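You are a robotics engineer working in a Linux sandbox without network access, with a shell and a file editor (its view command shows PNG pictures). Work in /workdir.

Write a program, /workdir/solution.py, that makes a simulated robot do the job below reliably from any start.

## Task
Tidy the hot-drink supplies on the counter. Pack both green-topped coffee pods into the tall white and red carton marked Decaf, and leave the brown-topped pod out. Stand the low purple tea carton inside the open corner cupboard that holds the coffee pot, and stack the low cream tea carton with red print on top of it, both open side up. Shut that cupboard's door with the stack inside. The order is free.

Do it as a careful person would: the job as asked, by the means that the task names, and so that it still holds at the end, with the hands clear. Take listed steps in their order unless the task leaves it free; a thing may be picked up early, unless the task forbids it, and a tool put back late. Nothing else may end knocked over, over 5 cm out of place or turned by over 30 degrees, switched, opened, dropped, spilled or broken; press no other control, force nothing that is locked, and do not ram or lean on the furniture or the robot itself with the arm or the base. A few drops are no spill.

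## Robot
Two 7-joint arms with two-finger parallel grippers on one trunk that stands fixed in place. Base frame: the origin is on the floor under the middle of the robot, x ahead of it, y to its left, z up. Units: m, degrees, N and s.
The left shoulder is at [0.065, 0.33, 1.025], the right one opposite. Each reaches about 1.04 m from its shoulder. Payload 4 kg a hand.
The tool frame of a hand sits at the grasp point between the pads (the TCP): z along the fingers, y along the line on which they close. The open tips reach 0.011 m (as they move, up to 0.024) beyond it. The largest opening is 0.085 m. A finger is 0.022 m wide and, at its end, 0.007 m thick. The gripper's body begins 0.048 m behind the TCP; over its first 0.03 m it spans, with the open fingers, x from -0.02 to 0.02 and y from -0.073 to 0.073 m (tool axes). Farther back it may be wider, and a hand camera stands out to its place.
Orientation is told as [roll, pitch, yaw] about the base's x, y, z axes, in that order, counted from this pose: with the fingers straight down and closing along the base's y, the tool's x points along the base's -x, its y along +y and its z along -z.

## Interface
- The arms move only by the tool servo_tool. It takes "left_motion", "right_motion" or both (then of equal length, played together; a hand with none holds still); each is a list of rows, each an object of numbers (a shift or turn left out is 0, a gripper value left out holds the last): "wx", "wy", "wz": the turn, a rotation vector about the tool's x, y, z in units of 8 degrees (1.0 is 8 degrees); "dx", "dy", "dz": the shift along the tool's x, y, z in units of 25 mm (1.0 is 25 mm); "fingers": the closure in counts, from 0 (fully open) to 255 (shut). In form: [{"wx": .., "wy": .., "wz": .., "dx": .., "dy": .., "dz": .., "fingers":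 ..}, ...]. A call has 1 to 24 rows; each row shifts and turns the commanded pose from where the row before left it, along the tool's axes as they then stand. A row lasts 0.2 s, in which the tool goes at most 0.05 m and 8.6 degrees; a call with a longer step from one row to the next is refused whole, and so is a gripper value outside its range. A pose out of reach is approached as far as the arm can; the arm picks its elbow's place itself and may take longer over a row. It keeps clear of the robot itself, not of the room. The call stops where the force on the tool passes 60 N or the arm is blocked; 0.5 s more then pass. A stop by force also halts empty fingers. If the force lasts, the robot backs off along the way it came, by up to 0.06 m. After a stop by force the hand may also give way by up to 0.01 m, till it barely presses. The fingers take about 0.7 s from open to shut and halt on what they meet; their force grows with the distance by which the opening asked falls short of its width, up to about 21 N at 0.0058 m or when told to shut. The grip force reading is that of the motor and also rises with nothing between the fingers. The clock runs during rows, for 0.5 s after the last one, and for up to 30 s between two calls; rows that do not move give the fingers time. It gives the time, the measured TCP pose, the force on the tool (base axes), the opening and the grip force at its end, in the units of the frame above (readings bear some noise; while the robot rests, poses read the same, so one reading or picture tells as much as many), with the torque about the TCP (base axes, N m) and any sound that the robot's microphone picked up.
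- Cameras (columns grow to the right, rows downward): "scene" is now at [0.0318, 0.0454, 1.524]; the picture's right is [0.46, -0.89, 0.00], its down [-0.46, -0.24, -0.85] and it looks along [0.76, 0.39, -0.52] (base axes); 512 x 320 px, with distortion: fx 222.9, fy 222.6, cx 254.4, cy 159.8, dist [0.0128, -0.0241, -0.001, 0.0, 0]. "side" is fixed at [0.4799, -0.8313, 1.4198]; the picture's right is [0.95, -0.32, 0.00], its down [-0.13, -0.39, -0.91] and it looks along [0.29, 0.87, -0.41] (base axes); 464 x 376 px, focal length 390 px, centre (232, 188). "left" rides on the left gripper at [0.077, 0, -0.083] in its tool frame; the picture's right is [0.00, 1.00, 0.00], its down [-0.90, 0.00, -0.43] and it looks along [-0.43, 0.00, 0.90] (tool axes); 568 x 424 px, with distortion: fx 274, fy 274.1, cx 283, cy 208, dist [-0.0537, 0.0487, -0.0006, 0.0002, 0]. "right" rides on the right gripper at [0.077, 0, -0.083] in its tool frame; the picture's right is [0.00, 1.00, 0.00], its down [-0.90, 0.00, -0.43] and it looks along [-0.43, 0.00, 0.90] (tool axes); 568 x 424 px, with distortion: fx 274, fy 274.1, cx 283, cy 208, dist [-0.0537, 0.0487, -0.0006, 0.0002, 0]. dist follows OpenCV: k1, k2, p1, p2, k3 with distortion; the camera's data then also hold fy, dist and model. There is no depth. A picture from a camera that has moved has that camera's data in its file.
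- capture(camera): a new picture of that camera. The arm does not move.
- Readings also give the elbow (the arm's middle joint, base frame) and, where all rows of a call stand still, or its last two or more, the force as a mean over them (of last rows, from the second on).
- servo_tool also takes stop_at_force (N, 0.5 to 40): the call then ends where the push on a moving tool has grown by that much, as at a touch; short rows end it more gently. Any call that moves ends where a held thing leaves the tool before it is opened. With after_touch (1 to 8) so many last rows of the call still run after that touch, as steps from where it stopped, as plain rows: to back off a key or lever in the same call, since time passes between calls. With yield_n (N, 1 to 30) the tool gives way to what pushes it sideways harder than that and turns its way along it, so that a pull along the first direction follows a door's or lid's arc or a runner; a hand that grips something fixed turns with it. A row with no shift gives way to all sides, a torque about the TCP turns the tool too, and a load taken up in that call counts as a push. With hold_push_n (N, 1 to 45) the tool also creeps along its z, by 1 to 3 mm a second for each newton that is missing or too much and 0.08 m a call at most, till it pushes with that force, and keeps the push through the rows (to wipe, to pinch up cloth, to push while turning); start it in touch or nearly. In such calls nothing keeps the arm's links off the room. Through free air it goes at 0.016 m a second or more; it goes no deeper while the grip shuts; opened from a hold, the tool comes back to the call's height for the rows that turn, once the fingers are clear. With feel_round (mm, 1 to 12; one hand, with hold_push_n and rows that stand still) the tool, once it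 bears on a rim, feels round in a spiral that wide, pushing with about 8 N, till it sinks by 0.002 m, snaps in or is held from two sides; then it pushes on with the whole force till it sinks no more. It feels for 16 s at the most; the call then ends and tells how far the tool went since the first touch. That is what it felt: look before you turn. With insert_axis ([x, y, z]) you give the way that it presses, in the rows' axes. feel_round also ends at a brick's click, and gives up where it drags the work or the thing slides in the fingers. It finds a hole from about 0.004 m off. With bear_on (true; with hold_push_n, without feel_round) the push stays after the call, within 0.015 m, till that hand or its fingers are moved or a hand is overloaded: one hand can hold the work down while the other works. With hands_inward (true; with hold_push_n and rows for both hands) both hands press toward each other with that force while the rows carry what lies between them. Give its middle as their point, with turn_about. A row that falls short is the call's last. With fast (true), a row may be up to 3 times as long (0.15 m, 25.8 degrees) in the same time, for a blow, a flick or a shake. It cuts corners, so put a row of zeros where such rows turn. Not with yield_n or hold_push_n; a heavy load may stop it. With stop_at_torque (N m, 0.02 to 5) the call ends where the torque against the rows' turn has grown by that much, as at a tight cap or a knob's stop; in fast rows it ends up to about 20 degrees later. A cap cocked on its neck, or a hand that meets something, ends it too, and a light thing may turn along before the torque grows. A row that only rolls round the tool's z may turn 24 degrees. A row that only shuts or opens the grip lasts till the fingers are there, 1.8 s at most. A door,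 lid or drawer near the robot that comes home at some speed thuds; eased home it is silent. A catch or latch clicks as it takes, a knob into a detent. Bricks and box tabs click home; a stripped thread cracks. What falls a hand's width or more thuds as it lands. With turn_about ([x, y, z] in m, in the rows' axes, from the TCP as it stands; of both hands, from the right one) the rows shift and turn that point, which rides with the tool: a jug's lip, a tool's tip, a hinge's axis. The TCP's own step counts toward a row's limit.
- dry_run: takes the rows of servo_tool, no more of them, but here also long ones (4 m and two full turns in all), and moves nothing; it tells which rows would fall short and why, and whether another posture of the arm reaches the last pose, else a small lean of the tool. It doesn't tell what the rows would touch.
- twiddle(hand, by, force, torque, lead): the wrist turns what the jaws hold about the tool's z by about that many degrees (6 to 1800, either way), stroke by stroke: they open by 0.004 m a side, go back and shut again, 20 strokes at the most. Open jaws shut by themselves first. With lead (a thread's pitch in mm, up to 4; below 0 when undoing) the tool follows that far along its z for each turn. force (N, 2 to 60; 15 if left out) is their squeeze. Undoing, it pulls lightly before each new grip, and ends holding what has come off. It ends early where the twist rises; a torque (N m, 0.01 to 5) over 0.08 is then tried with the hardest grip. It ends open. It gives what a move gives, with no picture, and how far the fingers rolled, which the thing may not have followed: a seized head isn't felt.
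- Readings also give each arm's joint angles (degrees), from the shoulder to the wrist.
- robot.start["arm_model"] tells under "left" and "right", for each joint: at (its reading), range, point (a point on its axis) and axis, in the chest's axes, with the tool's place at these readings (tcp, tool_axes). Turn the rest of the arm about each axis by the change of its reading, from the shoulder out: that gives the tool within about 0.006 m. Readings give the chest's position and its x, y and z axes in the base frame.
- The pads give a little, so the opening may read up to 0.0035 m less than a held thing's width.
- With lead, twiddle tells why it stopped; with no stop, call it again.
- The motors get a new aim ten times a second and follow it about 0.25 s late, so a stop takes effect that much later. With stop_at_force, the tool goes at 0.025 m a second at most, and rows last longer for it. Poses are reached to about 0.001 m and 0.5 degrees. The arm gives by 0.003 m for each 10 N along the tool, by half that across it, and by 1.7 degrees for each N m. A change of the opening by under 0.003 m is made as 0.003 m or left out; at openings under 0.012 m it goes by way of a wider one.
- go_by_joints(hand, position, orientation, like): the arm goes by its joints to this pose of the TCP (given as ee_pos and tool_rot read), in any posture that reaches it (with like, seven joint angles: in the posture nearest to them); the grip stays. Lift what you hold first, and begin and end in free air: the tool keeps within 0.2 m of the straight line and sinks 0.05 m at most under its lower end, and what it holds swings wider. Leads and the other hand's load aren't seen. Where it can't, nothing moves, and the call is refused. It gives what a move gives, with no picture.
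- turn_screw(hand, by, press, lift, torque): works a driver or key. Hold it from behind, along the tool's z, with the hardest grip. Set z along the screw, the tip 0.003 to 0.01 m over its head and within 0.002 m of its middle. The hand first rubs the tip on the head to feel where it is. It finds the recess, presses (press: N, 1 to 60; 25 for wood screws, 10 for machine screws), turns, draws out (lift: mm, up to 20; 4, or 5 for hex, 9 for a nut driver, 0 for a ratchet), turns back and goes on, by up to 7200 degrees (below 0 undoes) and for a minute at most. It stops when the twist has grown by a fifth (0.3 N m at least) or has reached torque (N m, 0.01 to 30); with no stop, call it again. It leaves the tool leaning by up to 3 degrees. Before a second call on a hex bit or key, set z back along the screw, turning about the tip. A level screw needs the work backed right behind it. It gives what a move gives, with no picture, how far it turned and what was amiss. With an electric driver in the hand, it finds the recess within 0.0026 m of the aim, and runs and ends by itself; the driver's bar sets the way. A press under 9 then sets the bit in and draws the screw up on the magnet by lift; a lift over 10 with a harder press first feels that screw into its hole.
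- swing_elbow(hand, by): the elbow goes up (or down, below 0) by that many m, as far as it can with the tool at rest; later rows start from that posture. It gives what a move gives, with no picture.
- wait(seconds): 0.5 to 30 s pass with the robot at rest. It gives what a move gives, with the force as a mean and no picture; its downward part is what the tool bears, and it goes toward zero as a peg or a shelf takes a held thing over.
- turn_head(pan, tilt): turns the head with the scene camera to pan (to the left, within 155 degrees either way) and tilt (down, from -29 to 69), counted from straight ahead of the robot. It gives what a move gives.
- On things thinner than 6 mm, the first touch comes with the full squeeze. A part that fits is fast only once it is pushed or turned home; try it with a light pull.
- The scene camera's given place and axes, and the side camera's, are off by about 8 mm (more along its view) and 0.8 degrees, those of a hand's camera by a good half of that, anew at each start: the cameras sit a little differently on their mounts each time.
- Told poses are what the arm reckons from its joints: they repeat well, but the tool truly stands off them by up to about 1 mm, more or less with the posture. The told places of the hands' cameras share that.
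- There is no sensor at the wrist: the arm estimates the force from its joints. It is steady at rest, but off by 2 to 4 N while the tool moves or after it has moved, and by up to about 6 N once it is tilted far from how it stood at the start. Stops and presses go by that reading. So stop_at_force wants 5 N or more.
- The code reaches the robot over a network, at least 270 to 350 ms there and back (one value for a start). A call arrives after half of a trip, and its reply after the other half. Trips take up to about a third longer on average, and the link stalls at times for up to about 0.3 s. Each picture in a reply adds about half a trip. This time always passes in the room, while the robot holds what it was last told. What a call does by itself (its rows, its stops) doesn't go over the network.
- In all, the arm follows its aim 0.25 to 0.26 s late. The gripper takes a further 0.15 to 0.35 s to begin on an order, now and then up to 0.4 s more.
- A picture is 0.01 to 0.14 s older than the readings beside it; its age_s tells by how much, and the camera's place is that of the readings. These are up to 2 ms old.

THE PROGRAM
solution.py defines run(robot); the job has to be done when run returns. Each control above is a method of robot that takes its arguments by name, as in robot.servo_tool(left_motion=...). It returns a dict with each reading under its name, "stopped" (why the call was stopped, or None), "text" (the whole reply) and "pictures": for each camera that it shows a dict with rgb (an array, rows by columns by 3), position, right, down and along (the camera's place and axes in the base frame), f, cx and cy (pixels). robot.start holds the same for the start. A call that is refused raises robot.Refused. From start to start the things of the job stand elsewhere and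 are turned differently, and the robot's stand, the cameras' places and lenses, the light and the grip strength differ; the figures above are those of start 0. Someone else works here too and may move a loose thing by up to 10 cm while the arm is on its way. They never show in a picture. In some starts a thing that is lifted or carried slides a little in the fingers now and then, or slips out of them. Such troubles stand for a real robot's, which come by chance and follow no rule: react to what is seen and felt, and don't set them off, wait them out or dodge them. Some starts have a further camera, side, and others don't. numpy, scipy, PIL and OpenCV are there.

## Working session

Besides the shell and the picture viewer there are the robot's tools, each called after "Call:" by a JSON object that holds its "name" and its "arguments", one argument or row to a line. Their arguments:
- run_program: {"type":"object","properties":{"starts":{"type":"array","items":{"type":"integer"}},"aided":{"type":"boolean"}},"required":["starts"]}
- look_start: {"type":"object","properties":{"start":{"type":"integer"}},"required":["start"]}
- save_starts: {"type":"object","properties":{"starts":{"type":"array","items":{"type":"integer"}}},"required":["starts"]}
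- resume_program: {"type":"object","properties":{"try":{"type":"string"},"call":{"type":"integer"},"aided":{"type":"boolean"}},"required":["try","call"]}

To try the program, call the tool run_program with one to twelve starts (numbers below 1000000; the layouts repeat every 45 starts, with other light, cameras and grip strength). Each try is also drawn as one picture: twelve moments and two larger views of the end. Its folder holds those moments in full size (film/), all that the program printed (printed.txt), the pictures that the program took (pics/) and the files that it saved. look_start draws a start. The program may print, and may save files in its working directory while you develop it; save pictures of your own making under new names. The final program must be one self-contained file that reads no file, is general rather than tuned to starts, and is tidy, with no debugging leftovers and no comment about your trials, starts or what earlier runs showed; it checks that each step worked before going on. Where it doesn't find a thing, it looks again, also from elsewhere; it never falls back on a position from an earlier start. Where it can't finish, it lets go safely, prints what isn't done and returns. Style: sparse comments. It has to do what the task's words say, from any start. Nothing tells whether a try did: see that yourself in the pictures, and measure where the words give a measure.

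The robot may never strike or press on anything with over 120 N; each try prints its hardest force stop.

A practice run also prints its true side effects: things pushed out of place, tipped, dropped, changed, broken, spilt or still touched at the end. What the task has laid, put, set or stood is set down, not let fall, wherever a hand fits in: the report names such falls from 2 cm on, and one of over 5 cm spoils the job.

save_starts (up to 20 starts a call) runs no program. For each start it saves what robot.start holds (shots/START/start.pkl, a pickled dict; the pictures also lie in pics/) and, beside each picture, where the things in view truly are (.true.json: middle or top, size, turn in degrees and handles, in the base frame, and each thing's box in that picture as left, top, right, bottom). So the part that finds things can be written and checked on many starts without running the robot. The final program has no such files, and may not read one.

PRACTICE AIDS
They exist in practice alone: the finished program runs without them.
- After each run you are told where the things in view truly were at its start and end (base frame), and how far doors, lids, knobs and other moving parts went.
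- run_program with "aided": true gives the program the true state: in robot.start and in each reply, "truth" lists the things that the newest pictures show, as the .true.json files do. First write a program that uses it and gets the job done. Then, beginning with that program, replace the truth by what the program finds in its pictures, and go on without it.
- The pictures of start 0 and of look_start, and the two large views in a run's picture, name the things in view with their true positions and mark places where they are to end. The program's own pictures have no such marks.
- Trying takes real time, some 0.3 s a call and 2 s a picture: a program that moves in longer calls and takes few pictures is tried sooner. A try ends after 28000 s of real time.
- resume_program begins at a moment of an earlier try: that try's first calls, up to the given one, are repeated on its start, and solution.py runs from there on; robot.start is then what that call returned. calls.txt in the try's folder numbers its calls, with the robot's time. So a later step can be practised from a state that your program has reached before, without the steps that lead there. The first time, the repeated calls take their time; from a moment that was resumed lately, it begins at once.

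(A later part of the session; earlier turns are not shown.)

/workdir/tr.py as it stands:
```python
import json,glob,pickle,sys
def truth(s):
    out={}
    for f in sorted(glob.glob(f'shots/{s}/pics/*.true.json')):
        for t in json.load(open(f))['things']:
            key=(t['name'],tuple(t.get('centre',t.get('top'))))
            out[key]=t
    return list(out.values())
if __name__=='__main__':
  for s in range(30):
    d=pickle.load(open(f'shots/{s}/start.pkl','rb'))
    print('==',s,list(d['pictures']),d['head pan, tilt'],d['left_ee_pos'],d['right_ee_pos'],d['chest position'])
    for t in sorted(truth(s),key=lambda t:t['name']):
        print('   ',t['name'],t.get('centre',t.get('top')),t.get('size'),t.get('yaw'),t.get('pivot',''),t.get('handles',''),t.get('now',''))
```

```bash
cd /workdir; sed -i "s/d\['head pan, tilt'\]/d.get('head pan, tilt')/" tr.py; python3 tr.py
```

```text
== 0 ['scene', 'right', 'left', 'side'] [27.3, 31.3] [0.3079, 0.2156, 1.2313] [0.364, -0.0939, 1.2314] [-0.0002, 0.0001, 1.0248]
    appliance garage [0.807, 0.824, 0.91] [0.32, 0.34] -45.0   
    appliance garage door [0.388, 0.685, 1.098] None None [0.528, 0.812, 1.0] [[0.255, 0.611, 1.0]] 95.0
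    coffee pod box [0.941, -0.315, 0.965] [0.078, 0.078, 0.15] 25.0   
    decaf coffee pod [0.687, -0.118, 0.91] [0.049, 0.049, 0.04] 13.0   
    decaf coffee pod [0.631, -0.248, 0.91] [0.049, 0.049, 0.04] -51.0   
    tea box [0.838, -0.057, 0.929] [0.14, 0.066, 0.078] -175.0   
    tea box [0.653, 0.056, 0.929] [0.14, 0.066, 0.078] -121.0   
== 1 ['scene', 'right', 'left', 'side'] None [0.3114, 0.21, 1.2307] [0.3727, -0.0512, 1.2308] [0.0001, -0.0, 1.0246]
    appliance garage [0.757, 0.724, 0.91] [0.32, 0.34] -45.0   
    appliance garage door [0.338, 0.585, 1.098] None None [0.478, 0.712, 1.0] [[0.205, 0.511, 1.0]] 95.0
    coffee pod box [0.903, -0.041, 0.965] [0.078, 0.078, 0.15] 73.0   
    decaf coffee pod [0.548, -0.235, 0.91] [0.049, 0.049, 0.04] -140.0   
    decaf coffee pod [0.841, -0.26, 0.91] [0.049, 0.049, 0.04] -67.0   
    microwave start button [0.326, 0.547, 1.385] None None  [[0.326, 0.545, 1.385]] -0.0
    microwave stop button [0.282, 0.547, 1.385] None None  [[0.282, 0.545, 1.385]] -0.0
    microwave time dial [0.304, 0.538, 1.507] None None [0.304, 0.549, 1.507] [[0.304, 0.535, 1.507]] 0.0
    tea box [0.887, 0.144, 0.929] [0.14, 0.066, 0.078] 170.0   
    tea box [0.657, 0.002, 0.929] [0.14, 0.066, 0.078] 133.0   
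== 2 ['scene', 'right', 'left', 'side'] None [0.2992, 0.2273, 1.231] [0.3742, -0.0389, 1.2311] [-0.0001, -0.0, 1.0248]
    appliance garage [0.807, 0.775, 0.91] [0.32, 0.34] -45.0   
    appliance garage door [0.388, 0.635, 1.098] None None [0.528, 0.762, 1.0] [[0.255, 0.561, 1.0]] 95.0
    coffee pod box [0.662, -0.224, 0.965] [0.078, 0.078, 0.15] 86.0   
    decaf coffee pod [0.596, -0.127, 0.91] [0.049, 0.049, 0.04] 161.0   
    decaf coffee pod [0.856, -0.318, 0.91] [0.049, 0.049, 0.04] 119.0   
    microwave start button [0.375, 0.597, 1.385] None None  [[0.375, 0.595, 1.385]] -0.0
    tea box [0.945, 0.022, 0.929] [0.14, 0.066, 0.078] -40.0   
    tea box [0.638, 0.113, 0.929] [0.14, 0.066, 0.078] -174.0   
== 3 ['scene', 'right', 'left', 'side'] None [0.3499, 0.138, 1.2313] [0.3657, -0.0884, 1.2306] [-0.0001, 0.0001, 1.0247]
    appliance garage [0.757, 0.724, 0.91] [0.32, 0.34] -45.0   
    appliance garage door [0.338, 0.585, 1.098] None None [0.478, 0.712, 1.0] [[0.205, 0.511, 1.0]] 95.0
    coffee pod box [0.906, -0.441, 0.965] [0.078, 0.078, 0.15] 142.0   
    decaf coffee pod [0.55, -0.274, 0.91] [0.049, 0.049, 0.04] -12.0   
    decaf coffee pod [0.704, -0.261, 0.91] [0.049, 0.049, 0.04] -127.0   
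    microwave start button [0.326, 0.547, 1.385] None None  [[0.326, 0.545, 1.385]] -0.0
    microwave stop button [0.282, 0.547, 1.385] None None  [[0.282, 0.545, 1.385]] -0.0
    tea box [0.848, -0.295, 0.929] [0.14, 0.066, 0.078] 117.0   
    tea box [0.667, 0.033, 0.929] [0.14, 0.066, 0.078] -45.0   
== 4 ['scene', 'right', 'left', 'side'] [30.9, 39.0] [0.328, 0.322, 1.2509] [0.3751, -0.0228, 1.2308] [0.0001, -0.0003, 1.0248]
    appliance garage [0.757, 0.775, 0.91] [0.32, 0.34] -45.0   
    appliance garage door [0.338, 0.635, 1.098] None None [0.478, 0.762, 1.0] [[0.205, 0.561, 1.0]] 95.0
    coffee pod box [0.901, -0.222, 0.965] [0.078, 0.078, 0.15] -51.0   
    decaf coffee pod [0.549, 0.021, 0.91] [0.049, 0.049, 0.04] -46.0   
    decaf coffee pod [0.582, -0.116, 0.91] [0.049, 0.049, 0.04] -32.0   
    microwave start button [0.325, 0.597, 1.385] None None  [[0.325, 0.595, 1.385]] -0.0
    microwave stop button [0.281, 0.597, 1.385] None None  [[0.281, 0.595, 1.385]] -0.0
    tea box [0.781, 0.05, 0.929] [0.14, 0.066, 0.078] 49.0   
    tea box [0.643, 0.073, 0.929] [0.14, 0.066, 0.078] -95.0   
== 5 ['scene', 'right', 'left', 'side'] [26.9, 40.2] [0.3053, 0.2199, 1.2309] [0.4832, -0.5468, 1.2309] [-0.0001, -0.0003, 1.0248]
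    appliance garage [0.807, 0.775, 0.91] [0.32, 0.34] -45.0   
    appliance garage door [0.388, 0.635, 1.098] None None [0.528, 0.762, 1.0] [[0.255, 0.561, 1.0]] 95.0
    coffee pod box [0.873, -0.327, 0.965] [0.078, 0.078, 0.15] -31.0   
    decaf coffee pod [0.702, 0.016, 0.91] [0.049, 0.049, 0.04] 72.0   
    decaf coffee pod [0.57, -0.126, 0.91] [0.049, 0.049, 0.04] 54.0   
    gas range front left knob [0.505, -0.533, 0.803] None None [0.519, -0.533, 0.803] [[0.505, -0.533, 0.803]] 0.0
    tea box [0.903, 0.026, 0.929] [0.14, 0.066, 0.078] -76.0   
    tea box [0.592, 0.173, 0.929] [0.14, 0.066, 0.078] -145.0   
== 6 ['scene', 'right', 'left', 'side'] None [0.3449, 0.3043, 1.2309] [0.3761, -0.0144, 1.2302] [-0.0, -0.0001, 1.025]
    appliance garage [0.757, 0.824, 0.91] [0.32, 0.34] -45.0   
    appliance garage door [0.338, 0.685, 1.098] None None [0.478, 0.812, 1.0] [[0.205, 0.611, 1.0]] 95.0
    coffee pod box [0.809, -0.061, 0.965] [0.078, 0.078, 0.15] -172.0   
    decaf coffee pod [0.598, -0.13, 0.91] [0.049, 0.049, 0.04] 54.0   
    decaf coffee pod [0.718, -0.285, 0.91] [0.049, 0.049, 0.04] 92.0   
    microwave start button [0.326, 0.647, 1.385] None None  [[0.326, 0.645, 1.385]] -0.0
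    microwave stop button [0.282, 0.647, 1.385] None None  [[0.282, 0.645, 1.385]] -0.0
    tea box [0.808, 0.074, 0.929] [0.14, 0.066, 0.078] -83.0   
    tea box [0.593, 0.199, 0.929] [0.14, 0.066, 0.078] -39.0   
== 7 ['scene', 'right', 'left', 'side'] None [0.3039, 0.2217, 1.2307] [0.3751, -0.0278, 1.2313] [-0.0, -0.0, 1.0249]
    appliance garage [0.757, 0.724, 0.91] [0.32, 0.34] -45.0   
    appliance garage door [0.338, 0.585, 1.098] None None [0.478, 0.712, 1.0] [[0.205, 0.511, 1.0]] 95.0
    coffee pod box [0.838, -0.107, 0.965] [0.078, 0.078, 0.15] -29.0   
    decaf coffee pod [0.518, 0.048, 0.91] [0.049, 0.049, 0.04] -103.0   
    decaf coffee pod [0.703, -0.117, 0.91] [0.049, 0.049, 0.04] 60.0   
    microwave start button [0.326, 0.547, 1.385] None None  [[0.326, 0.545, 1.385]] -0.0
    microwave stop button [0.282, 0.547, 1.385] None None  [[0.282, 0.545, 1.385]] -0.0
    microwave time dial [0.304, 0.538, 1.507] None None [0.304, 0.549, 1.507] [[0.304, 0.535, 1.507]] 0.0
    tea box [0.771, 0.093, 0.929] [0.14, 0.066, 0.078] -48.0   
    tea box [0.602, 0.159, 0.929] [0.14, 0.066, 0.078] 85.0   
== 8 ['scene', 'right', 'left', 'side'] None [0.3058, 0.2188, 1.2311] [0.3682, -0.0778, 1.2309] [0.0001, 0.0001, 1.0248]
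    appliance garage [0.757, 0.724, 0.91] [0.32, 0.34] -45.0   
    appliance garage door [0.338, 0.585, 1.098] None None [0.478, 0.712, 1.0] [[0.205, 0.511, 1.0]] 95.0
    coffee pod box [0.888, -0.187, 0.965] [0.078, 0.078, 0.15] -144.0   
    decaf coffee pod [0.881, 0.097, 0.91] [0.049, 0.049, 0.04] 89.0   
    decaf coffee pod [0.717, -0.221, 0.91] [0.049, 0.049, 0.04] 103.0   
    microwave start button [0.326, 0.547, 1.385] None None  [[0.326, 0.545, 1.385]] -0.0
    microwave stop button [0.282, 0.547, 1.385] None None  [[0.282, 0.545, 1.385]] -0.0
    microwave time dial [0.304, 0.538, 1.507] None None [0.304, 0.549, 1.507] [[0.304, 0.535, 1.507]] 0.0
    tea box [0.889, -0.065, 0.929] [0.14, 0.066, 0.078] -10.0   
    tea box [0.75, 0.15, 0.929] [0.14, 0.066, 0.078] -66.0   
== 9 ['scene', 'right', 'left', 'side'] None [0.3263, 0.1868, 1.2316] [0.3701, -0.0668, 1.2314] [0.0, -0.0001, 1.0249]
    appliance garage [0.757, 0.774, 0.91] [0.32, 0.34] -45.0   
    appliance garage door [0.338, 0.635, 1.098] None None [0.478, 0.762, 1.0] [[0.205, 0.561, 1.0]] 95.0
    coffee pod box [0.893, -0.331, 0.965] [0.078, 0.078, 0.15] 86.0   
    decaf coffee pod [0.643, -0.217, 0.91] [0.049, 0.049, 0.04] 36.0   
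    decaf coffee pod [0.533, -0.284, 0.91] [0.049, 0.049, 0.04] -28.0   
    microwave start button [0.326, 0.597, 1.385] None None  [[0.326, 0.595, 1.385]] -0.0
    tea box [0.868, -0.117, 0.929] [0.14, 0.066, 0.078] -13.0   
    tea box [0.551, 0.186, 0.929] [0.14, 0.066, 0.078] -172.0   
== 10 ['scene', 'right', 'left', 'side'] None [0.3369, 0.3133, 1.2311] [0.3745, -0.035, 1.2313] [0.0001, 0.0, 1.0248]
    appliance garage [0.757, 0.825, 0.91] [0.32, 0.34] -45.0   
    appliance garage door [0.338, 0.685, 1.098] None None [0.478, 0.812, 1.0] [[0.205, 0.611, 1.0]] 95.0
    coffee pod box [0.84, -0.283, 0.965] [0.078, 0.078, 0.15] 133.0   
    decaf coffee pod [0.532, -0.032, 0.91] [0.049, 0.049, 0.04] -34.0   
    decaf coffee pod [0.619, -0.303, 0.91] [0.049, 0.049, 0.04] 42.0   
    microwave stop button [0.281, 0.647, 1.385] None None  [[0.281, 0.645, 1.385]] -0.0
    tea box [0.814, -0.06, 0.929] [0.14, 0.066, 0.078] -18.0   
    tea box [0.576, 0.269, 0.929] [0.14, 0.066, 0.078] 146.0   
== 11 ['scene', 'right', 'left', 'side'] None [0.296, 0.2316, 1.2311] [0.3761, -0.0137, 1.231] [0.0001, 0.0, 1.0248]
    appliance garage [0.757, 0.775, 0.91] [0.32, 0.34] -45.0   
    appliance garage door [0.338, 0.635, 1.098] None None [0.478, 0.762, 1.0] [[0.205, 0.561, 1.0]] 95.0
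    coffee pod box [0.765, -0.075, 0.965] [0.078, 0.078, 0.15] -80.0   
    decaf coffee pod [0.605, -0.221, 0.91] [0.049, 0.049, 0.04] 51.0   
    decaf coffee pod [0.573, -0.309, 0.91] [0.049, 0.049, 0.04] -135.0   
    microwave start button [0.325, 0.597, 1.385] None None  [[0.325, 0.595, 1.385]] -0.0
    microwave stop button [0.281, 0.597, 1.385] None None  [[0.281, 0.595, 1.385]] -0.0
    tea box [0.904, 0.038, 0.929] [0.14, 0.066, 0.078] -25.0   
    tea box [0.809, 0.215, 0.929] [0.14, 0.066, 0.078] -90.0   
== 12 ['scene', 'right', 'left', 'side'] None [0.3482, 0.3011, 1.2313] [0.3756, -0.0211, 1.2313] [-0.0001, -0.0002, 1.0248]
    appliance garage [0.757, 0.774, 0.91] [0.32, 0.34] -45.0   
    appliance garage door [0.338, 0.635, 1.098] None None [0.478, 0.762, 1.0] [[0.205, 0.561, 1.0]] 95.0
    coffee pod box [0.855, -0.032, 0.965] [0.078, 0.078, 0.15] 166.0   
    decaf coffee pod [0.653, -0.137, 0.91] [0.049, 0.049, 0.04] 153.0   
    decaf coffee pod [0.574, -0.293, 0.91] [0.049, 0.049, 0.04] 50.0   
    microwave start button [0.326, 0.597, 1.385] None None  [[0.326, 0.595, 1.385]] -0.0
    microwave stop button [0.282, 0.597, 1.385] None None  [[0.282, 0.595, 1.385]] -0.0
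    tea box [0.855, 0.137, 0.929] [0.14, 0.066, 0.078] 86.0   
    tea box [0.684, 0.052, 0.929] [0.14, 0.066, 0.078] -15.0   
== 13 ['scene', 'right', 'left', 'side'] None [0.2899, 0.2396, 1.231] [0.3766, -0.0015, 1.2312] [0.0001, 0.0001, 1.0249]
    appliance garage [0.757, 0.774, 0.91] [0.32, 0.34] -45.0   
    appliance garage door [0.338, 0.635, 1.098] None None [0.478, 0.762, 1.0] [[0.205, 0.561, 1.0]] 95.0
    coffee pod box [0.879, 0.019, 0.965] [0.078, 0.078, 0.15] 76.0   
    decaf coffee pod [0.524, 0.209, 0.91] [0.049, 0.049, 0.04] 20.0   
    decaf coffee pod [0.791, -0.153, 0.91] [0.049, 0.049, 0.04] -150.0   
    microwave start button [0.326, 0.597, 1.385] None None  [[0.326, 0.595, 1.385]] -0.0
    tea box [0.673, 0.05, 0.929] [0.14, 0.066, 0.078] 53.0   
    tea box [0.821, 0.159, 0.929] [0.14, 0.066, 0.078] 123.0   
== 14 ['scene', 'right', 'left', 'side'] None [0.3061, 0.3423, 1.2304] [0.3748, -0.0318, 1.2308] [-0.0001, -0.0002, 1.0246]
    appliance garage [0.757, 0.775, 0.91] [0.32, 0.34] -45.0   
    appliance garage door [0.338, 0.635, 1.098] None None [0.478, 0.762, 1.0] [[0.205, 0.561, 1.0]] 95.0
    coffee pod box [0.784, -0.107, 0.965] [0.078, 0.078, 0.15] 102.0   
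    decaf coffee pod [0.559, 0.112, 0.91] [0.049, 0.049, 0.04] 177.0   
    decaf coffee pod [0.571, -0.107, 0.91] [0.049, 0.049, 0.04] -48.0   
    microwave start button [0.325, 0.597, 1.385] None None  [[0.325, 0.595, 1.385]] -0.0
    microwave stop button [0.281, 0.597, 1.385] None None  [[0.281, 0.595, 1.385]] -0.0
    microwave time dial [0.303, 0.588, 1.507] None None [0.303, 0.599, 1.507] [[0.303, 0.585, 1.507]] 0.0
    tea box [0.772, 0.225, 0.929] [0.14, 0.066, 0.078] 86.0   
    tea box [0.9, 0.149, 0.929] [0.14, 0.066, 0.078] 41.0   
== 15 ['scene', 'right', 'left', 'side'] None [0.3061, 0.3431, 1.2591] [0.3754, -0.0231, 1.2308] [0.0, -0.0001, 1.0248]
    appliance garage [0.757, 0.774, 0.91] [0.32, 0.34] -45.0   
    appliance garage door [0.338, 0.635, 1.098] None None [0.478, 0.762, 1.0] [[0.205, 0.561, 1.0]] 95.0
    coffee pod box [0.814, -0.192, 0.965] [0.078, 0.078, 0.15] -115.0   
    decaf coffee pod [0.698, -0.01, 0.91] [0.049, 0.049, 0.04] 66.0   
    decaf coffee pod [0.529, 0.095, 0.91] [0.049, 0.049, 0.04] 176.0   
    microwave start button [0.326, 0.597, 1.385] None None  [[0.326, 0.595, 1.385]] -0.0
    microwave stop button [0.282, 0.597, 1.385] None None  [[0.282, 0.595, 1.385]] -0.0
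    microwave time dial [0.304, 0.588, 1.507] None None [0.304, 0.599, 1.507] [[0.304, 0.585, 1.507]] 0.0
    tea box [0.784, 0.122, 0.929] [0.14, 0.066, 0.078] -144.0   
    tea box [0.577, 0.209, 0.929] [0.14, 0.066, 0.078] 160.0   
== 16 ['scene', 'right', 'left', 'side'] None [0.3101, 0.2127, 1.2309] [0.3683, -0.0759, 1.2311] [-0.0001, 0.0001, 1.0248]
    appliance garage [0.757, 0.774, 0.91] [0.32, 0.34] -45.0   
    appliance garage door [0.338, 0.635, 1.098] None None [0.478, 0.762, 1.0] [[0.205, 0.561, 1.0]] 95.0
    coffee pod box [0.905, -0.227, 0.965] [0.078, 0.078, 0.15] 11.0   
    decaf coffee pod [0.629, -0.306, 0.91] [0.049, 0.049, 0.04] 59.0   
    decaf coffee pod [0.699, -0.202, 0.91] [0.049, 0.049, 0.04] 152.0   
    microwave start button [0.326, 0.597, 1.385] None None  [[0.326, 0.595, 1.385]] -0.0
    microwave stop button [0.282, 0.597, 1.385] None None  [[0.282, 0.595, 1.385]] -0.0
    tea box [0.823, 0.166, 0.929] [0.14, 0.066, 0.078] -24.0   
    tea box [0.569, 0.161, 0.929] [0.14, 0.066, 0.078] 150.0   
== 17 ['scene', 'right', 'left', 'side'] [33.8, 43.4] [0.3109, 0.3391, 1.2312] [0.3741, -0.0376, 1.2305] [0.0002, -0.0002, 1.0248]
    appliance garage [0.757, 0.825, 0.91] [0.32, 0.34] -45.0   
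    appliance garage door [0.338, 0.685, 1.098] None None [0.478, 0.812, 1.0] [[0.205, 0.611, 1.0]] 95.0
    coffee pod box [0.692, -0.041, 0.965] [0.078, 0.078, 0.15] -150.0   
    decaf coffee pod [0.564, -0.215, 0.91] [0.049, 0.049, 0.04] -89.0   
    decaf coffee pod [0.533, -0.284, 0.91] [0.049, 0.049, 0.04] 25.0   
    tea box [0.906, 0.161, 0.929] [0.14, 0.066, 0.078] 83.0   
    tea box [0.684, 0.166, 0.929] [0.14, 0.066, 0.078] -96.0   
== 18 ['scene', 'right', 'left', 'side'] [26.6, 31.8] [0.3497, 0.2978, 1.2308] [0.3691, -0.0724, 1.2311] [-0.0, 0.0001, 1.0248]
    appliance garage [0.757, 0.774, 0.91] [0.32, 0.34] -45.0   
    appliance garage door [0.338, 0.635, 1.098] None None [0.478, 0.762, 1.0] [[0.205, 0.561, 1.0]] 95.0
    coffee pod box [0.824, -0.124, 0.965] [0.078, 0.078, 0.15] 61.0   
    decaf coffee pod [0.572, -0.005, 0.91] [0.049, 0.049, 0.04] -113.0   
    decaf coffee pod [0.692, -0.35, 0.91] [0.049, 0.049, 0.04] 60.0   
    microwave start button [0.326, 0.597, 1.385] None None  [[0.326, 0.595, 1.385]] -0.0
    microwave stop button [0.282, 0.597, 1.385] None None  [[0.282, 0.595, 1.385]] -0.0
    microwave time dial [0.304, 0.588, 1.507] None None [0.304, 0.599, 1.507] [[0.304, 0.585, 1.507]] 0.0
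    tea box [0.883, 0.136, 0.929] [0.14, 0.066, 0.078] -142.0   
    tea box [0.69, 0.118, 0.929] [0.14, 0.066, 0.078] 14.0   
== 19 ['scene', 'right', 'left', 'side'] None [0.2669, 0.3744, 1.231] [0.375, 0.0312, 1.2302] [0.0003, 0.0001, 1.0246]
    appliance garage [0.807, 0.824, 0.91] [0.32, 0.34] -45.0   
    appliance garage door [0.388, 0.685, 1.098] None None [0.528, 0.812, 1.0] [[0.255, 0.611, 1.0]] 95.0
    coffee pod box [0.962, 0.078, 0.965] [0.078, 0.078, 0.15] 63.0   
    decaf coffee pod [0.672, 0.093, 0.91] [0.049, 0.049, 0.04] -41.0   
    decaf coffee pod [0.732, 0.186, 0.91] [0.049, 0.049, 0.04] -148.0   
    microwave door [0.074, 0.663, 1.5] None None [-0.148, 0.649, 1.494] [[0.269, 0.611, 1.5]] 0.0
    microwave start button [0.376, 0.647, 1.385] None None  [[0.376, 0.645, 1.385]] -0.0
    microwave stop button [0.332, 0.647, 1.385] None None  [[0.332, 0.645, 1.385]] -0.0
    microwave time dial [0.354, 0.638, 1.507] None None [0.354, 0.649, 1.507] [[0.354, 0.635, 1.507]] 0.0
    tea box [0.897, 0.26, 0.929] [0.14, 0.066, 0.078] -7.0   
    tea box [0.593, 0.226, 0.929] [0.14, 0.066, 0.078] 166.0   
== 20 ['scene', 'right', 'left', 'side'] None [0.3031, 0.2232, 1.2309] [0.3713, -0.061, 1.231] [-0.0, -0.0001, 1.0248]
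    appliance garage [0.807, 0.774, 0.91] [0.32, 0.34] -45.0   
    appliance garage door [0.388, 0.635, 1.098] None None [0.528, 0.762, 1.0] [[0.255, 0.561, 1.0]] 95.0
    coffee pod box [0.815, -0.139, 0.965] [0.078, 0.078, 0.15] -115.0   
    decaf coffee pod [0.575, -0.173, 0.91] [0.049, 0.049, 0.04] -161.0   
    decaf coffee pod [0.688, -0.082, 0.91] [0.049, 0.049, 0.04] -63.0   
    microwave start button [0.376, 0.597, 1.385] None None  [[0.376, 0.595, 1.385]] -0.0
    microwave stop button [0.332, 0.597, 1.385] None None  [[0.332, 0.595, 1.385]] -0.0
    tea box [0.944, 0.189, 0.929] [0.14, 0.066, 0.078] -173.0   
    tea box [0.707, 0.0, 0.929] [0.14, 0.066, 0.078] 178.0   
== 21 ['scene', 'right', 'left', 'side'] None [0.3366, 0.4267, 1.2311] [0.376, -0.0026, 1.2315] [-0.0, 0.0001, 1.0247]
    appliance garage [0.807, 0.824, 0.91] [0.32, 0.34] -45.0   
    appliance garage door [0.388, 0.685, 1.098] None None [0.528, 0.812, 1.0] [[0.255, 0.611, 1.0]] 95.0
    coffee pod box [0.885, 0.064, 0.965] [0.078, 0.078, 0.15] 149.0   
    decaf coffee pod [0.579, 0.172, 0.91] [0.049, 0.049, 0.04] -145.0   
    decaf coffee pod [0.62, 0.094, 0.91] [0.049, 0.049, 0.04] 167.0   
    microwave start button [0.376, 0.647, 1.385] None None  [[0.376, 0.645, 1.385]] -0.0
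    microwave time dial [0.354, 0.638, 1.507] None None [0.354, 0.649, 1.507] [[0.354, 0.635, 1.507]] 0.0
    tea box [0.853, 0.277, 0.929] [0.14, 0.066, 0.078] -169.0   
    tea box [0.648, 0.268, 0.929] [0.14, 0.066, 0.078] 173.0   
== 22 ['scene', 'right', 'left', 'side'] [34.7, 38.3] [0.3159, 0.3334, 1.231] [0.3764, -0.0029, 1.2314] [0.0001, -0.0001, 1.0247]
    appliance garage [0.757, 0.824, 0.91] [0.32, 0.34] -45.0   
    appliance garage door [0.338, 0.685, 1.098] None None [0.478, 0.812, 1.0] [[0.205, 0.611, 1.0]] 95.0
    coffee pod box [0.873, -0.131, 0.965] [0.078, 0.078, 0.15] 60.0   
    decaf coffee pod [0.688, -0.044, 0.91] [0.049, 0.049, 0.04] 135.0   
    decaf coffee pod [0.52, -0.117, 0.91] [0.049, 0.049, 0.04] 22.0   
    microwave start button [0.326, 0.647, 1.385] None None  [[0.326, 0.645, 1.385]] -0.0
    microwave stop button [0.282, 0.647, 1.385] None None  [[0.282, 0.645, 1.385]] -0.0
    tea box [0.886, 0.047, 0.929] [0.14, 0.066, 0.078] -19.0   
    tea box [0.634, 0.125, 0.929] [0.14, 0.066, 0.078] -139.0   
== 23 ['scene', 'right', 'left', 'side'] None [0.304, 0.3452, 1.2305] [0.3763, -0.0085, 1.2311] [0.0, -0.0, 1.0246]
    appliance garage [0.757, 0.774, 0.91] [0.32, 0.34] -45.0   
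    appliance garage door [0.338, 0.635, 1.098] None None [0.478, 0.762, 1.0] [[0.205, 0.561, 1.0]] 95.0
    coffee pod box [0.776, 0.023, 0.965] [0.078, 0.078, 0.15] -142.0   
    decaf coffee pod [0.644, -0.039, 0.91] [0.049, 0.049, 0.04] -43.0   
    decaf coffee pod [0.788, -0.1, 0.91] [0.049, 0.049, 0.04] 35.0   
    microwave start button [0.326, 0.597, 1.385] None None  [[0.326, 0.595, 1.385]] -0.0
    microwave time dial [0.304, 0.588, 1.507] None None [0.304, 0.599, 1.507] [[0.304, 0.585, 1.507]] 0.0
    tea box [0.878, 0.194, 0.929] [0.14, 0.066, 0.078] 40.0   
    tea box [0.696, 0.189, 0.929] [0.14, 0.066, 0.078] 81.0   
== 24 ['scene', 'right', 'left', 'side'] [-11.1, 36.6] [0.3755, -0.0267, 1.2308] [0.2567, -0.3812, 1.2309] [0.0001, 0.0001, 1.0249]
    appliance garage [1.047, -0.022, 0.91] [0.32, 0.34] -90.0   
    appliance garage door [0.653, 0.175, 1.098] None None [0.841, 0.166, 1.0] [[0.506, 0.217, 1.0]] 95.0
    coffee pod box [0.459, -0.739, 0.965] [0.078, 0.078, 0.15] -173.0   
    dark roast coffee pod [0.34, -0.662, 0.91] [0.049, 0.049, 0.04] -135.0   
    decaf coffee pod [0.539, -0.468, 0.91] [0.049, 0.049, 0.04] 49.0   
    decaf coffee pod [0.296, -0.55, 0.91] [0.049, 0.049, 0.04] 86.0   
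    microwave start button [0.617, 0.157, 1.385] None None  [[0.616, 0.155, 1.385]] -0.0
    microwave stop button [0.586, 0.188, 1.385] None None  [[0.584, 0.186, 1.385]] -0.0
    tea box [0.735, -0.486, 0.929] [0.14, 0.066, 0.078] -86.0   
    tea box [0.381, -0.395, 0.929] [0.14, 0.066, 0.078] -142.0   
== 25 ['scene', 'right', 'left', 'side'] None [0.3001, 0.3482, 1.231] [0.3748, 0.0306, 1.2311] [0.0001, -0.0, 1.0247]
    appliance garage [0.807, 0.824, 0.91] [0.32, 0.34] -45.0   
    appliance garage door [0.388, 0.685, 1.098] None None [0.528, 0.812, 1.0] [[0.255, 0.611, 1.0]] 95.0
    coffee pod box [0.898, -0.047, 0.965] [0.078, 0.078, 0.15] 72.0   
    decaf coffee pod [0.665, -0.001, 0.91] [0.049, 0.049, 0.04] -125.0   
    decaf coffee pod [0.569, -0.124, 0.91] [0.049, 0.049, 0.04] 33.0   
    microwave start button [0.376, 0.647, 1.385] None None  [[0.376, 0.645, 1.385]] -0.0
    microwave time dial [0.354, 0.638, 1.507] None None [0.354, 0.649, 1.507] [[0.354, 0.635, 1.507]] 0.0
    tea box [0.883, 0.246, 0.929] [0.14, 0.066, 0.078] -160.0   
    tea box [0.602, 0.273, 0.929] [0.14, 0.066, 0.078] -17.0   
== 26 ['scene', 'right', 'left', 'side'] None [0.3471, 0.3016, 1.2313] [0.3694, -0.0704, 1.2311] [-0.0001, -0.0, 1.0248]
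    appliance garage [0.757, 0.724, 0.91] [0.32, 0.34] -45.0   
    appliance garage door [0.338, 0.585, 1.098] None None [0.478, 0.712, 1.0] [[0.205, 0.511, 1.0]] 95.0
    coffee pod box [0.811, -0.019, 0.965] [0.078, 0.078, 0.15] 34.0   
    decaf coffee pod [0.573, -0.25, 0.91] [0.049, 0.049, 0.04] -38.0   
    decaf coffee pod [0.543, -0.074, 0.91] [0.049, 0.049, 0.04] -30.0   
    microwave start button [0.326, 0.547, 1.385] None None  [[0.326, 0.545, 1.385]] -0.0
    tea box [0.91, 0.07, 0.929] [0.14, 0.066, 0.078] -90.0   
    tea box [0.705, 0.149, 0.929] [0.14, 0.066, 0.078] 67.0   
== 27 ['scene', 'right', 'left', 'side'] [-12.0, 40.1] [0.3757, 0.0197, 1.2312] [0.3209, -0.3291, 1.262] [-0.0001, 0.0002, 1.0249]
    appliance garage [1.047, -0.022, 0.91] [0.32, 0.34] -90.0   
    appliance garage door [0.653, 0.175, 1.098] None None [0.841, 0.166, 1.0] [[0.506, 0.217, 1.0]] 95.0
    coffee pod box [0.495, -0.564, 0.965] [0.078, 0.078, 0.15] 56.0   
    decaf coffee pod [0.6, -0.368, 0.91] [0.049, 0.049, 0.04] -123.0   
    decaf coffee pod [0.201, -0.598, 0.91] [0.049, 0.049, 0.04] 170.0   
    microwave start button [0.617, 0.157, 1.385] None None  [[0.616, 0.155, 1.385]] -0.0
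    microwave stop button [0.586, 0.188, 1.385] None None  [[0.584, 0.186, 1.385]] -0.0
    tea box [0.745, -0.502, 0.929] [0.14, 0.066, 0.078] -21.0   
    tea box [0.442, -0.278, 0.929] [0.14, 0.066, 0.078] -139.0   
== 28 ['scene', 'right', 'left', 'side'] [30.6, 34.6] [0.2964, 0.2316, 1.2314] [0.3691, -0.0705, 1.2314] [-0.0001, 0.0001, 1.0248]
    appliance garage [0.757, 0.775, 0.91] [0.32, 0.34] -45.0   
    appliance garage door [0.338, 0.635, 1.098] None None [0.478, 0.762, 1.0] [[0.205, 0.561, 1.0]] 95.0
    coffee pod box [0.883, -0.126, 0.965] [0.078, 0.078, 0.15] 112.0   
    decaf coffee pod [0.652, -0.127, 0.91] [0.049, 0.049, 0.04] 62.0   
    decaf coffee pod [0.833, -0.275, 0.91] [0.049, 0.049, 0.04] 9.0   
    microwave start button [0.325, 0.597, 1.385] None None  [[0.325, 0.595, 1.385]] -0.0
    tea box [0.826, 0.059, 0.929] [0.14, 0.066, 0.078] -157.0   
    tea box [0.619, 0.18, 0.929] [0.14, 0.066, 0.078] -125.0   
== 29 ['scene', 'right', 'left', 'side'] None [0.3438, 0.3056, 1.2309] [0.3707, -0.0624, 1.2309] [-0.0, 0.0001, 1.0248]
    appliance garage [0.757, 0.774, 0.91] [0.32, 0.34] -45.0   
    appliance garage door [0.338, 0.635, 1.098] None None [0.478, 0.762, 1.0] [[0.205, 0.561, 1.0]] 95.0
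    coffee pod box [0.888, -0.103, 0.965] [0.078, 0.078, 0.15] -115.0   
    decaf coffee pod [0.704, 0.019, 0.91] [0.049, 0.049, 0.04] -26.0   
    decaf coffee pod [0.557, -0.163, 0.91] [0.049, 0.049, 0.04] -11.0   
    microwave start button [0.326, 0.597, 1.385] None None  [[0.326, 0.595, 1.385]] -0.0
    microwave time dial [0.304, 0.588, 1.507] None None [0.304, 0.599, 1.507] [[0.304, 0.585, 1.507]] 0.0
    tea box [0.913, 0.089, 0.929] [0.14, 0.066, 0.078] 27.0   
    tea box [0.725, 0.16, 0.929] [0.14, 0.066, 0.078] 125.0   
```

```bash
cd /workdir; cat > mont.py <<'E'
import sys,cv2,numpy as np
def mont(files,out,cols=3,scale=1.0,labels=True):
    ims=[cv2.imread(f) if isinstance(f,str) else f for f in files]
    ims=[cv2.resize(i,None,fx=scale,fy=scale,interpolation=cv2.INTER_CUBIC if scale>1 else cv2.INTER_AREA) for i in ims]
    h=max(i.shape[0] for i in ims);w=max(i.shape[1] for i in ims)
    rows=(len(ims)+cols-1)//cols
    M=np.zeros((rows*h,cols*w,3),np.uint8)
    for k,i in enumerate(ims):
        if labels and isinstance(files[k],str):
            cv2.putText(i,files[k][-32:],(2,12),0,0.4,(0,255,255),1)
        M[k//cols*h:k//cols*h+i.shape[0],k%cols*w:k%cols*w+i.shape[1]]=i
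    cv2.imwrite(out,M)
if __name__=='__main__':
    mont(sys.argv[4:],sys.argv[1],int(sys.argv[2]),float(sys.argv[3]))
E
mkdir -p v; python3 mont.py v/a.png 3 1 shots/{0,1,2,3,4,5,19,24,27}/pics/000_scene.png; python3 mont.py v/b.png 3 1 shots/{0,1,2,3,4,5,19,24,27}/pics/000_side.png
```

```text
(no output)
```

View /workdir/v/a.png

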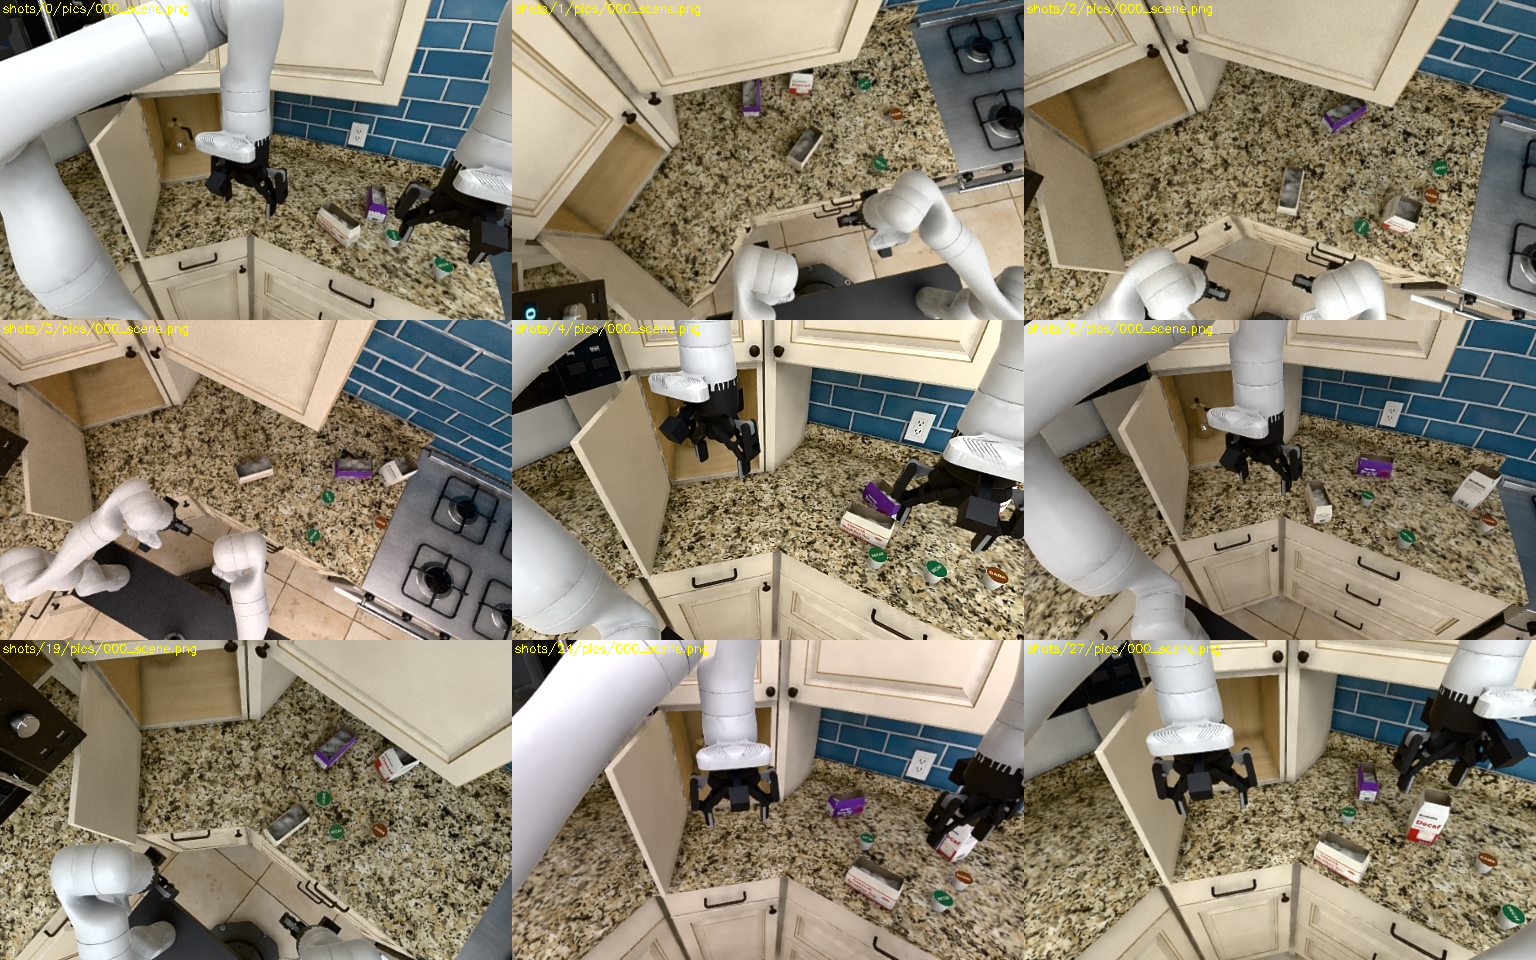

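View /workdir/v/b.png

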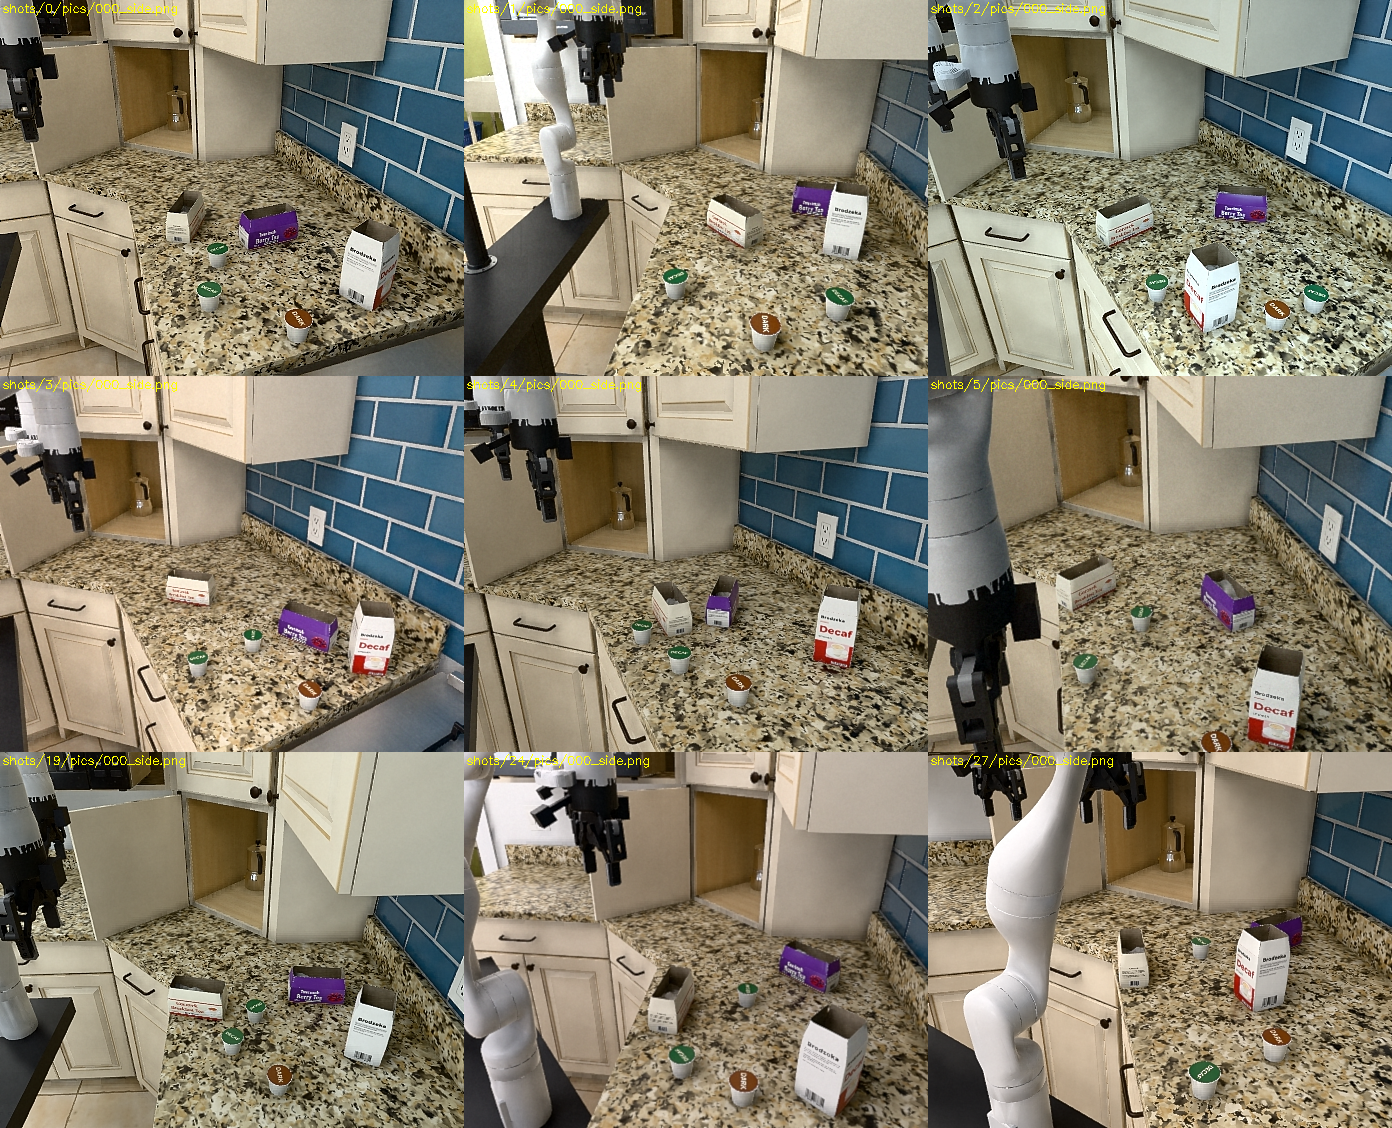

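Call:
{"name": "save_starts", "arguments": {
  "starts": [30,31,32,33,34,35,36,37,38,39,40,41,42,43,44,45,46,47,48,49]
}}

```text
shots/30: start.pkl, pics/000_scene.true.json, pics/000_right.true.json, pics/000_left.true.json, pics/000_side.true.json
shots/31: start.pkl, pics/000_scene.true.json, pics/000_right.true.json, pics/000_left.true.json, pics/000_side.true.json
shots/32: start.pkl, pics/000_scene.true.json, pics/000_right.true.json, pics/000_left.true.json, pics/000_side.true.json
shots/33: start.pkl, pics/000_scene.true.json, pics/000_right.true.json, pics/000_left.true.json, pics/000_side.true.json
shots/34: start.pkl, pics/000_scene.true.json, pics/000_right.true.json, pics/000_left.true.json, pics/000_side.true.json
shots/35: start.pkl, pics/000_scene.true.json, pics/000_right.true.json, pics/000_left.true.json, pics/000_side.true.json
shots/36: start.pkl, pics/000_scene.true.json, pics/000_right.true.json, pics/000_left.true.json, pics/000_side.true.json
shots/37: start.pkl, pics/000_scene.true.json, pics/000_right.true.json, pics/000_left.true.json, pics/000_side.true.json
shots/38: start.pkl, pics/000_scene.true.json, pics/000_right.true.json, pics/000_left.true.json, pics/000_side.true.json
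shots/39: start.pkl, pics/000_scene.true.json, pics/000_right.true.json, pics/000_left.true.json, pics/000_side.true.json
shots/40: start.pkl, pics/000_scene.true.json, pics/000_right.true.json, pics/000_left.true.json, pics/000_side.true.json
shots/41: start.pkl, pics/000_scene.true.json, pics/000_right.true.json, pics/000_left.true.json, pics/000_side.true.json
shots/42: start.pkl, pics/000_scene.true.json, pics/000_right.true.json, pics/000_left.true.json, pics/000_side.true.json
shots/43: start.pkl, pics/000_scene.true.json, pics/000_right.true.json, pics/000_left.true.json, pics/000_side.true.json
shots/44: start.pkl, pics/000_scene.true.json, pics/000_right.true.json, pics/000_left.true.json, pics/000_side.true.json
shots/45: start.pkl, pics/000_scene.true.json, pics/000_right.true.json, pics/000_left.true.json, pics/000_side.true.json
shots/46: start.pkl, pics/000_scene.true.json, pics/000_right.true.json, pics/000_left.true.json, pics/000_side.true.json
shots/47: start.pkl, pics/000_scene.true.json, pics/000_right.true.json, pics/000_left.true.json, pics/000_side.true.json
shots/48: start.pkl, pics/000_scene.true.json, pics/000_right.true.json, pics/000_left.true.json, pics/000_side.true.json
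shots/49: start.pkl, pics/000_scene.true.json, pics/000_right.true.json, pics/000_left.true.json, pics/000_side.true.json
```

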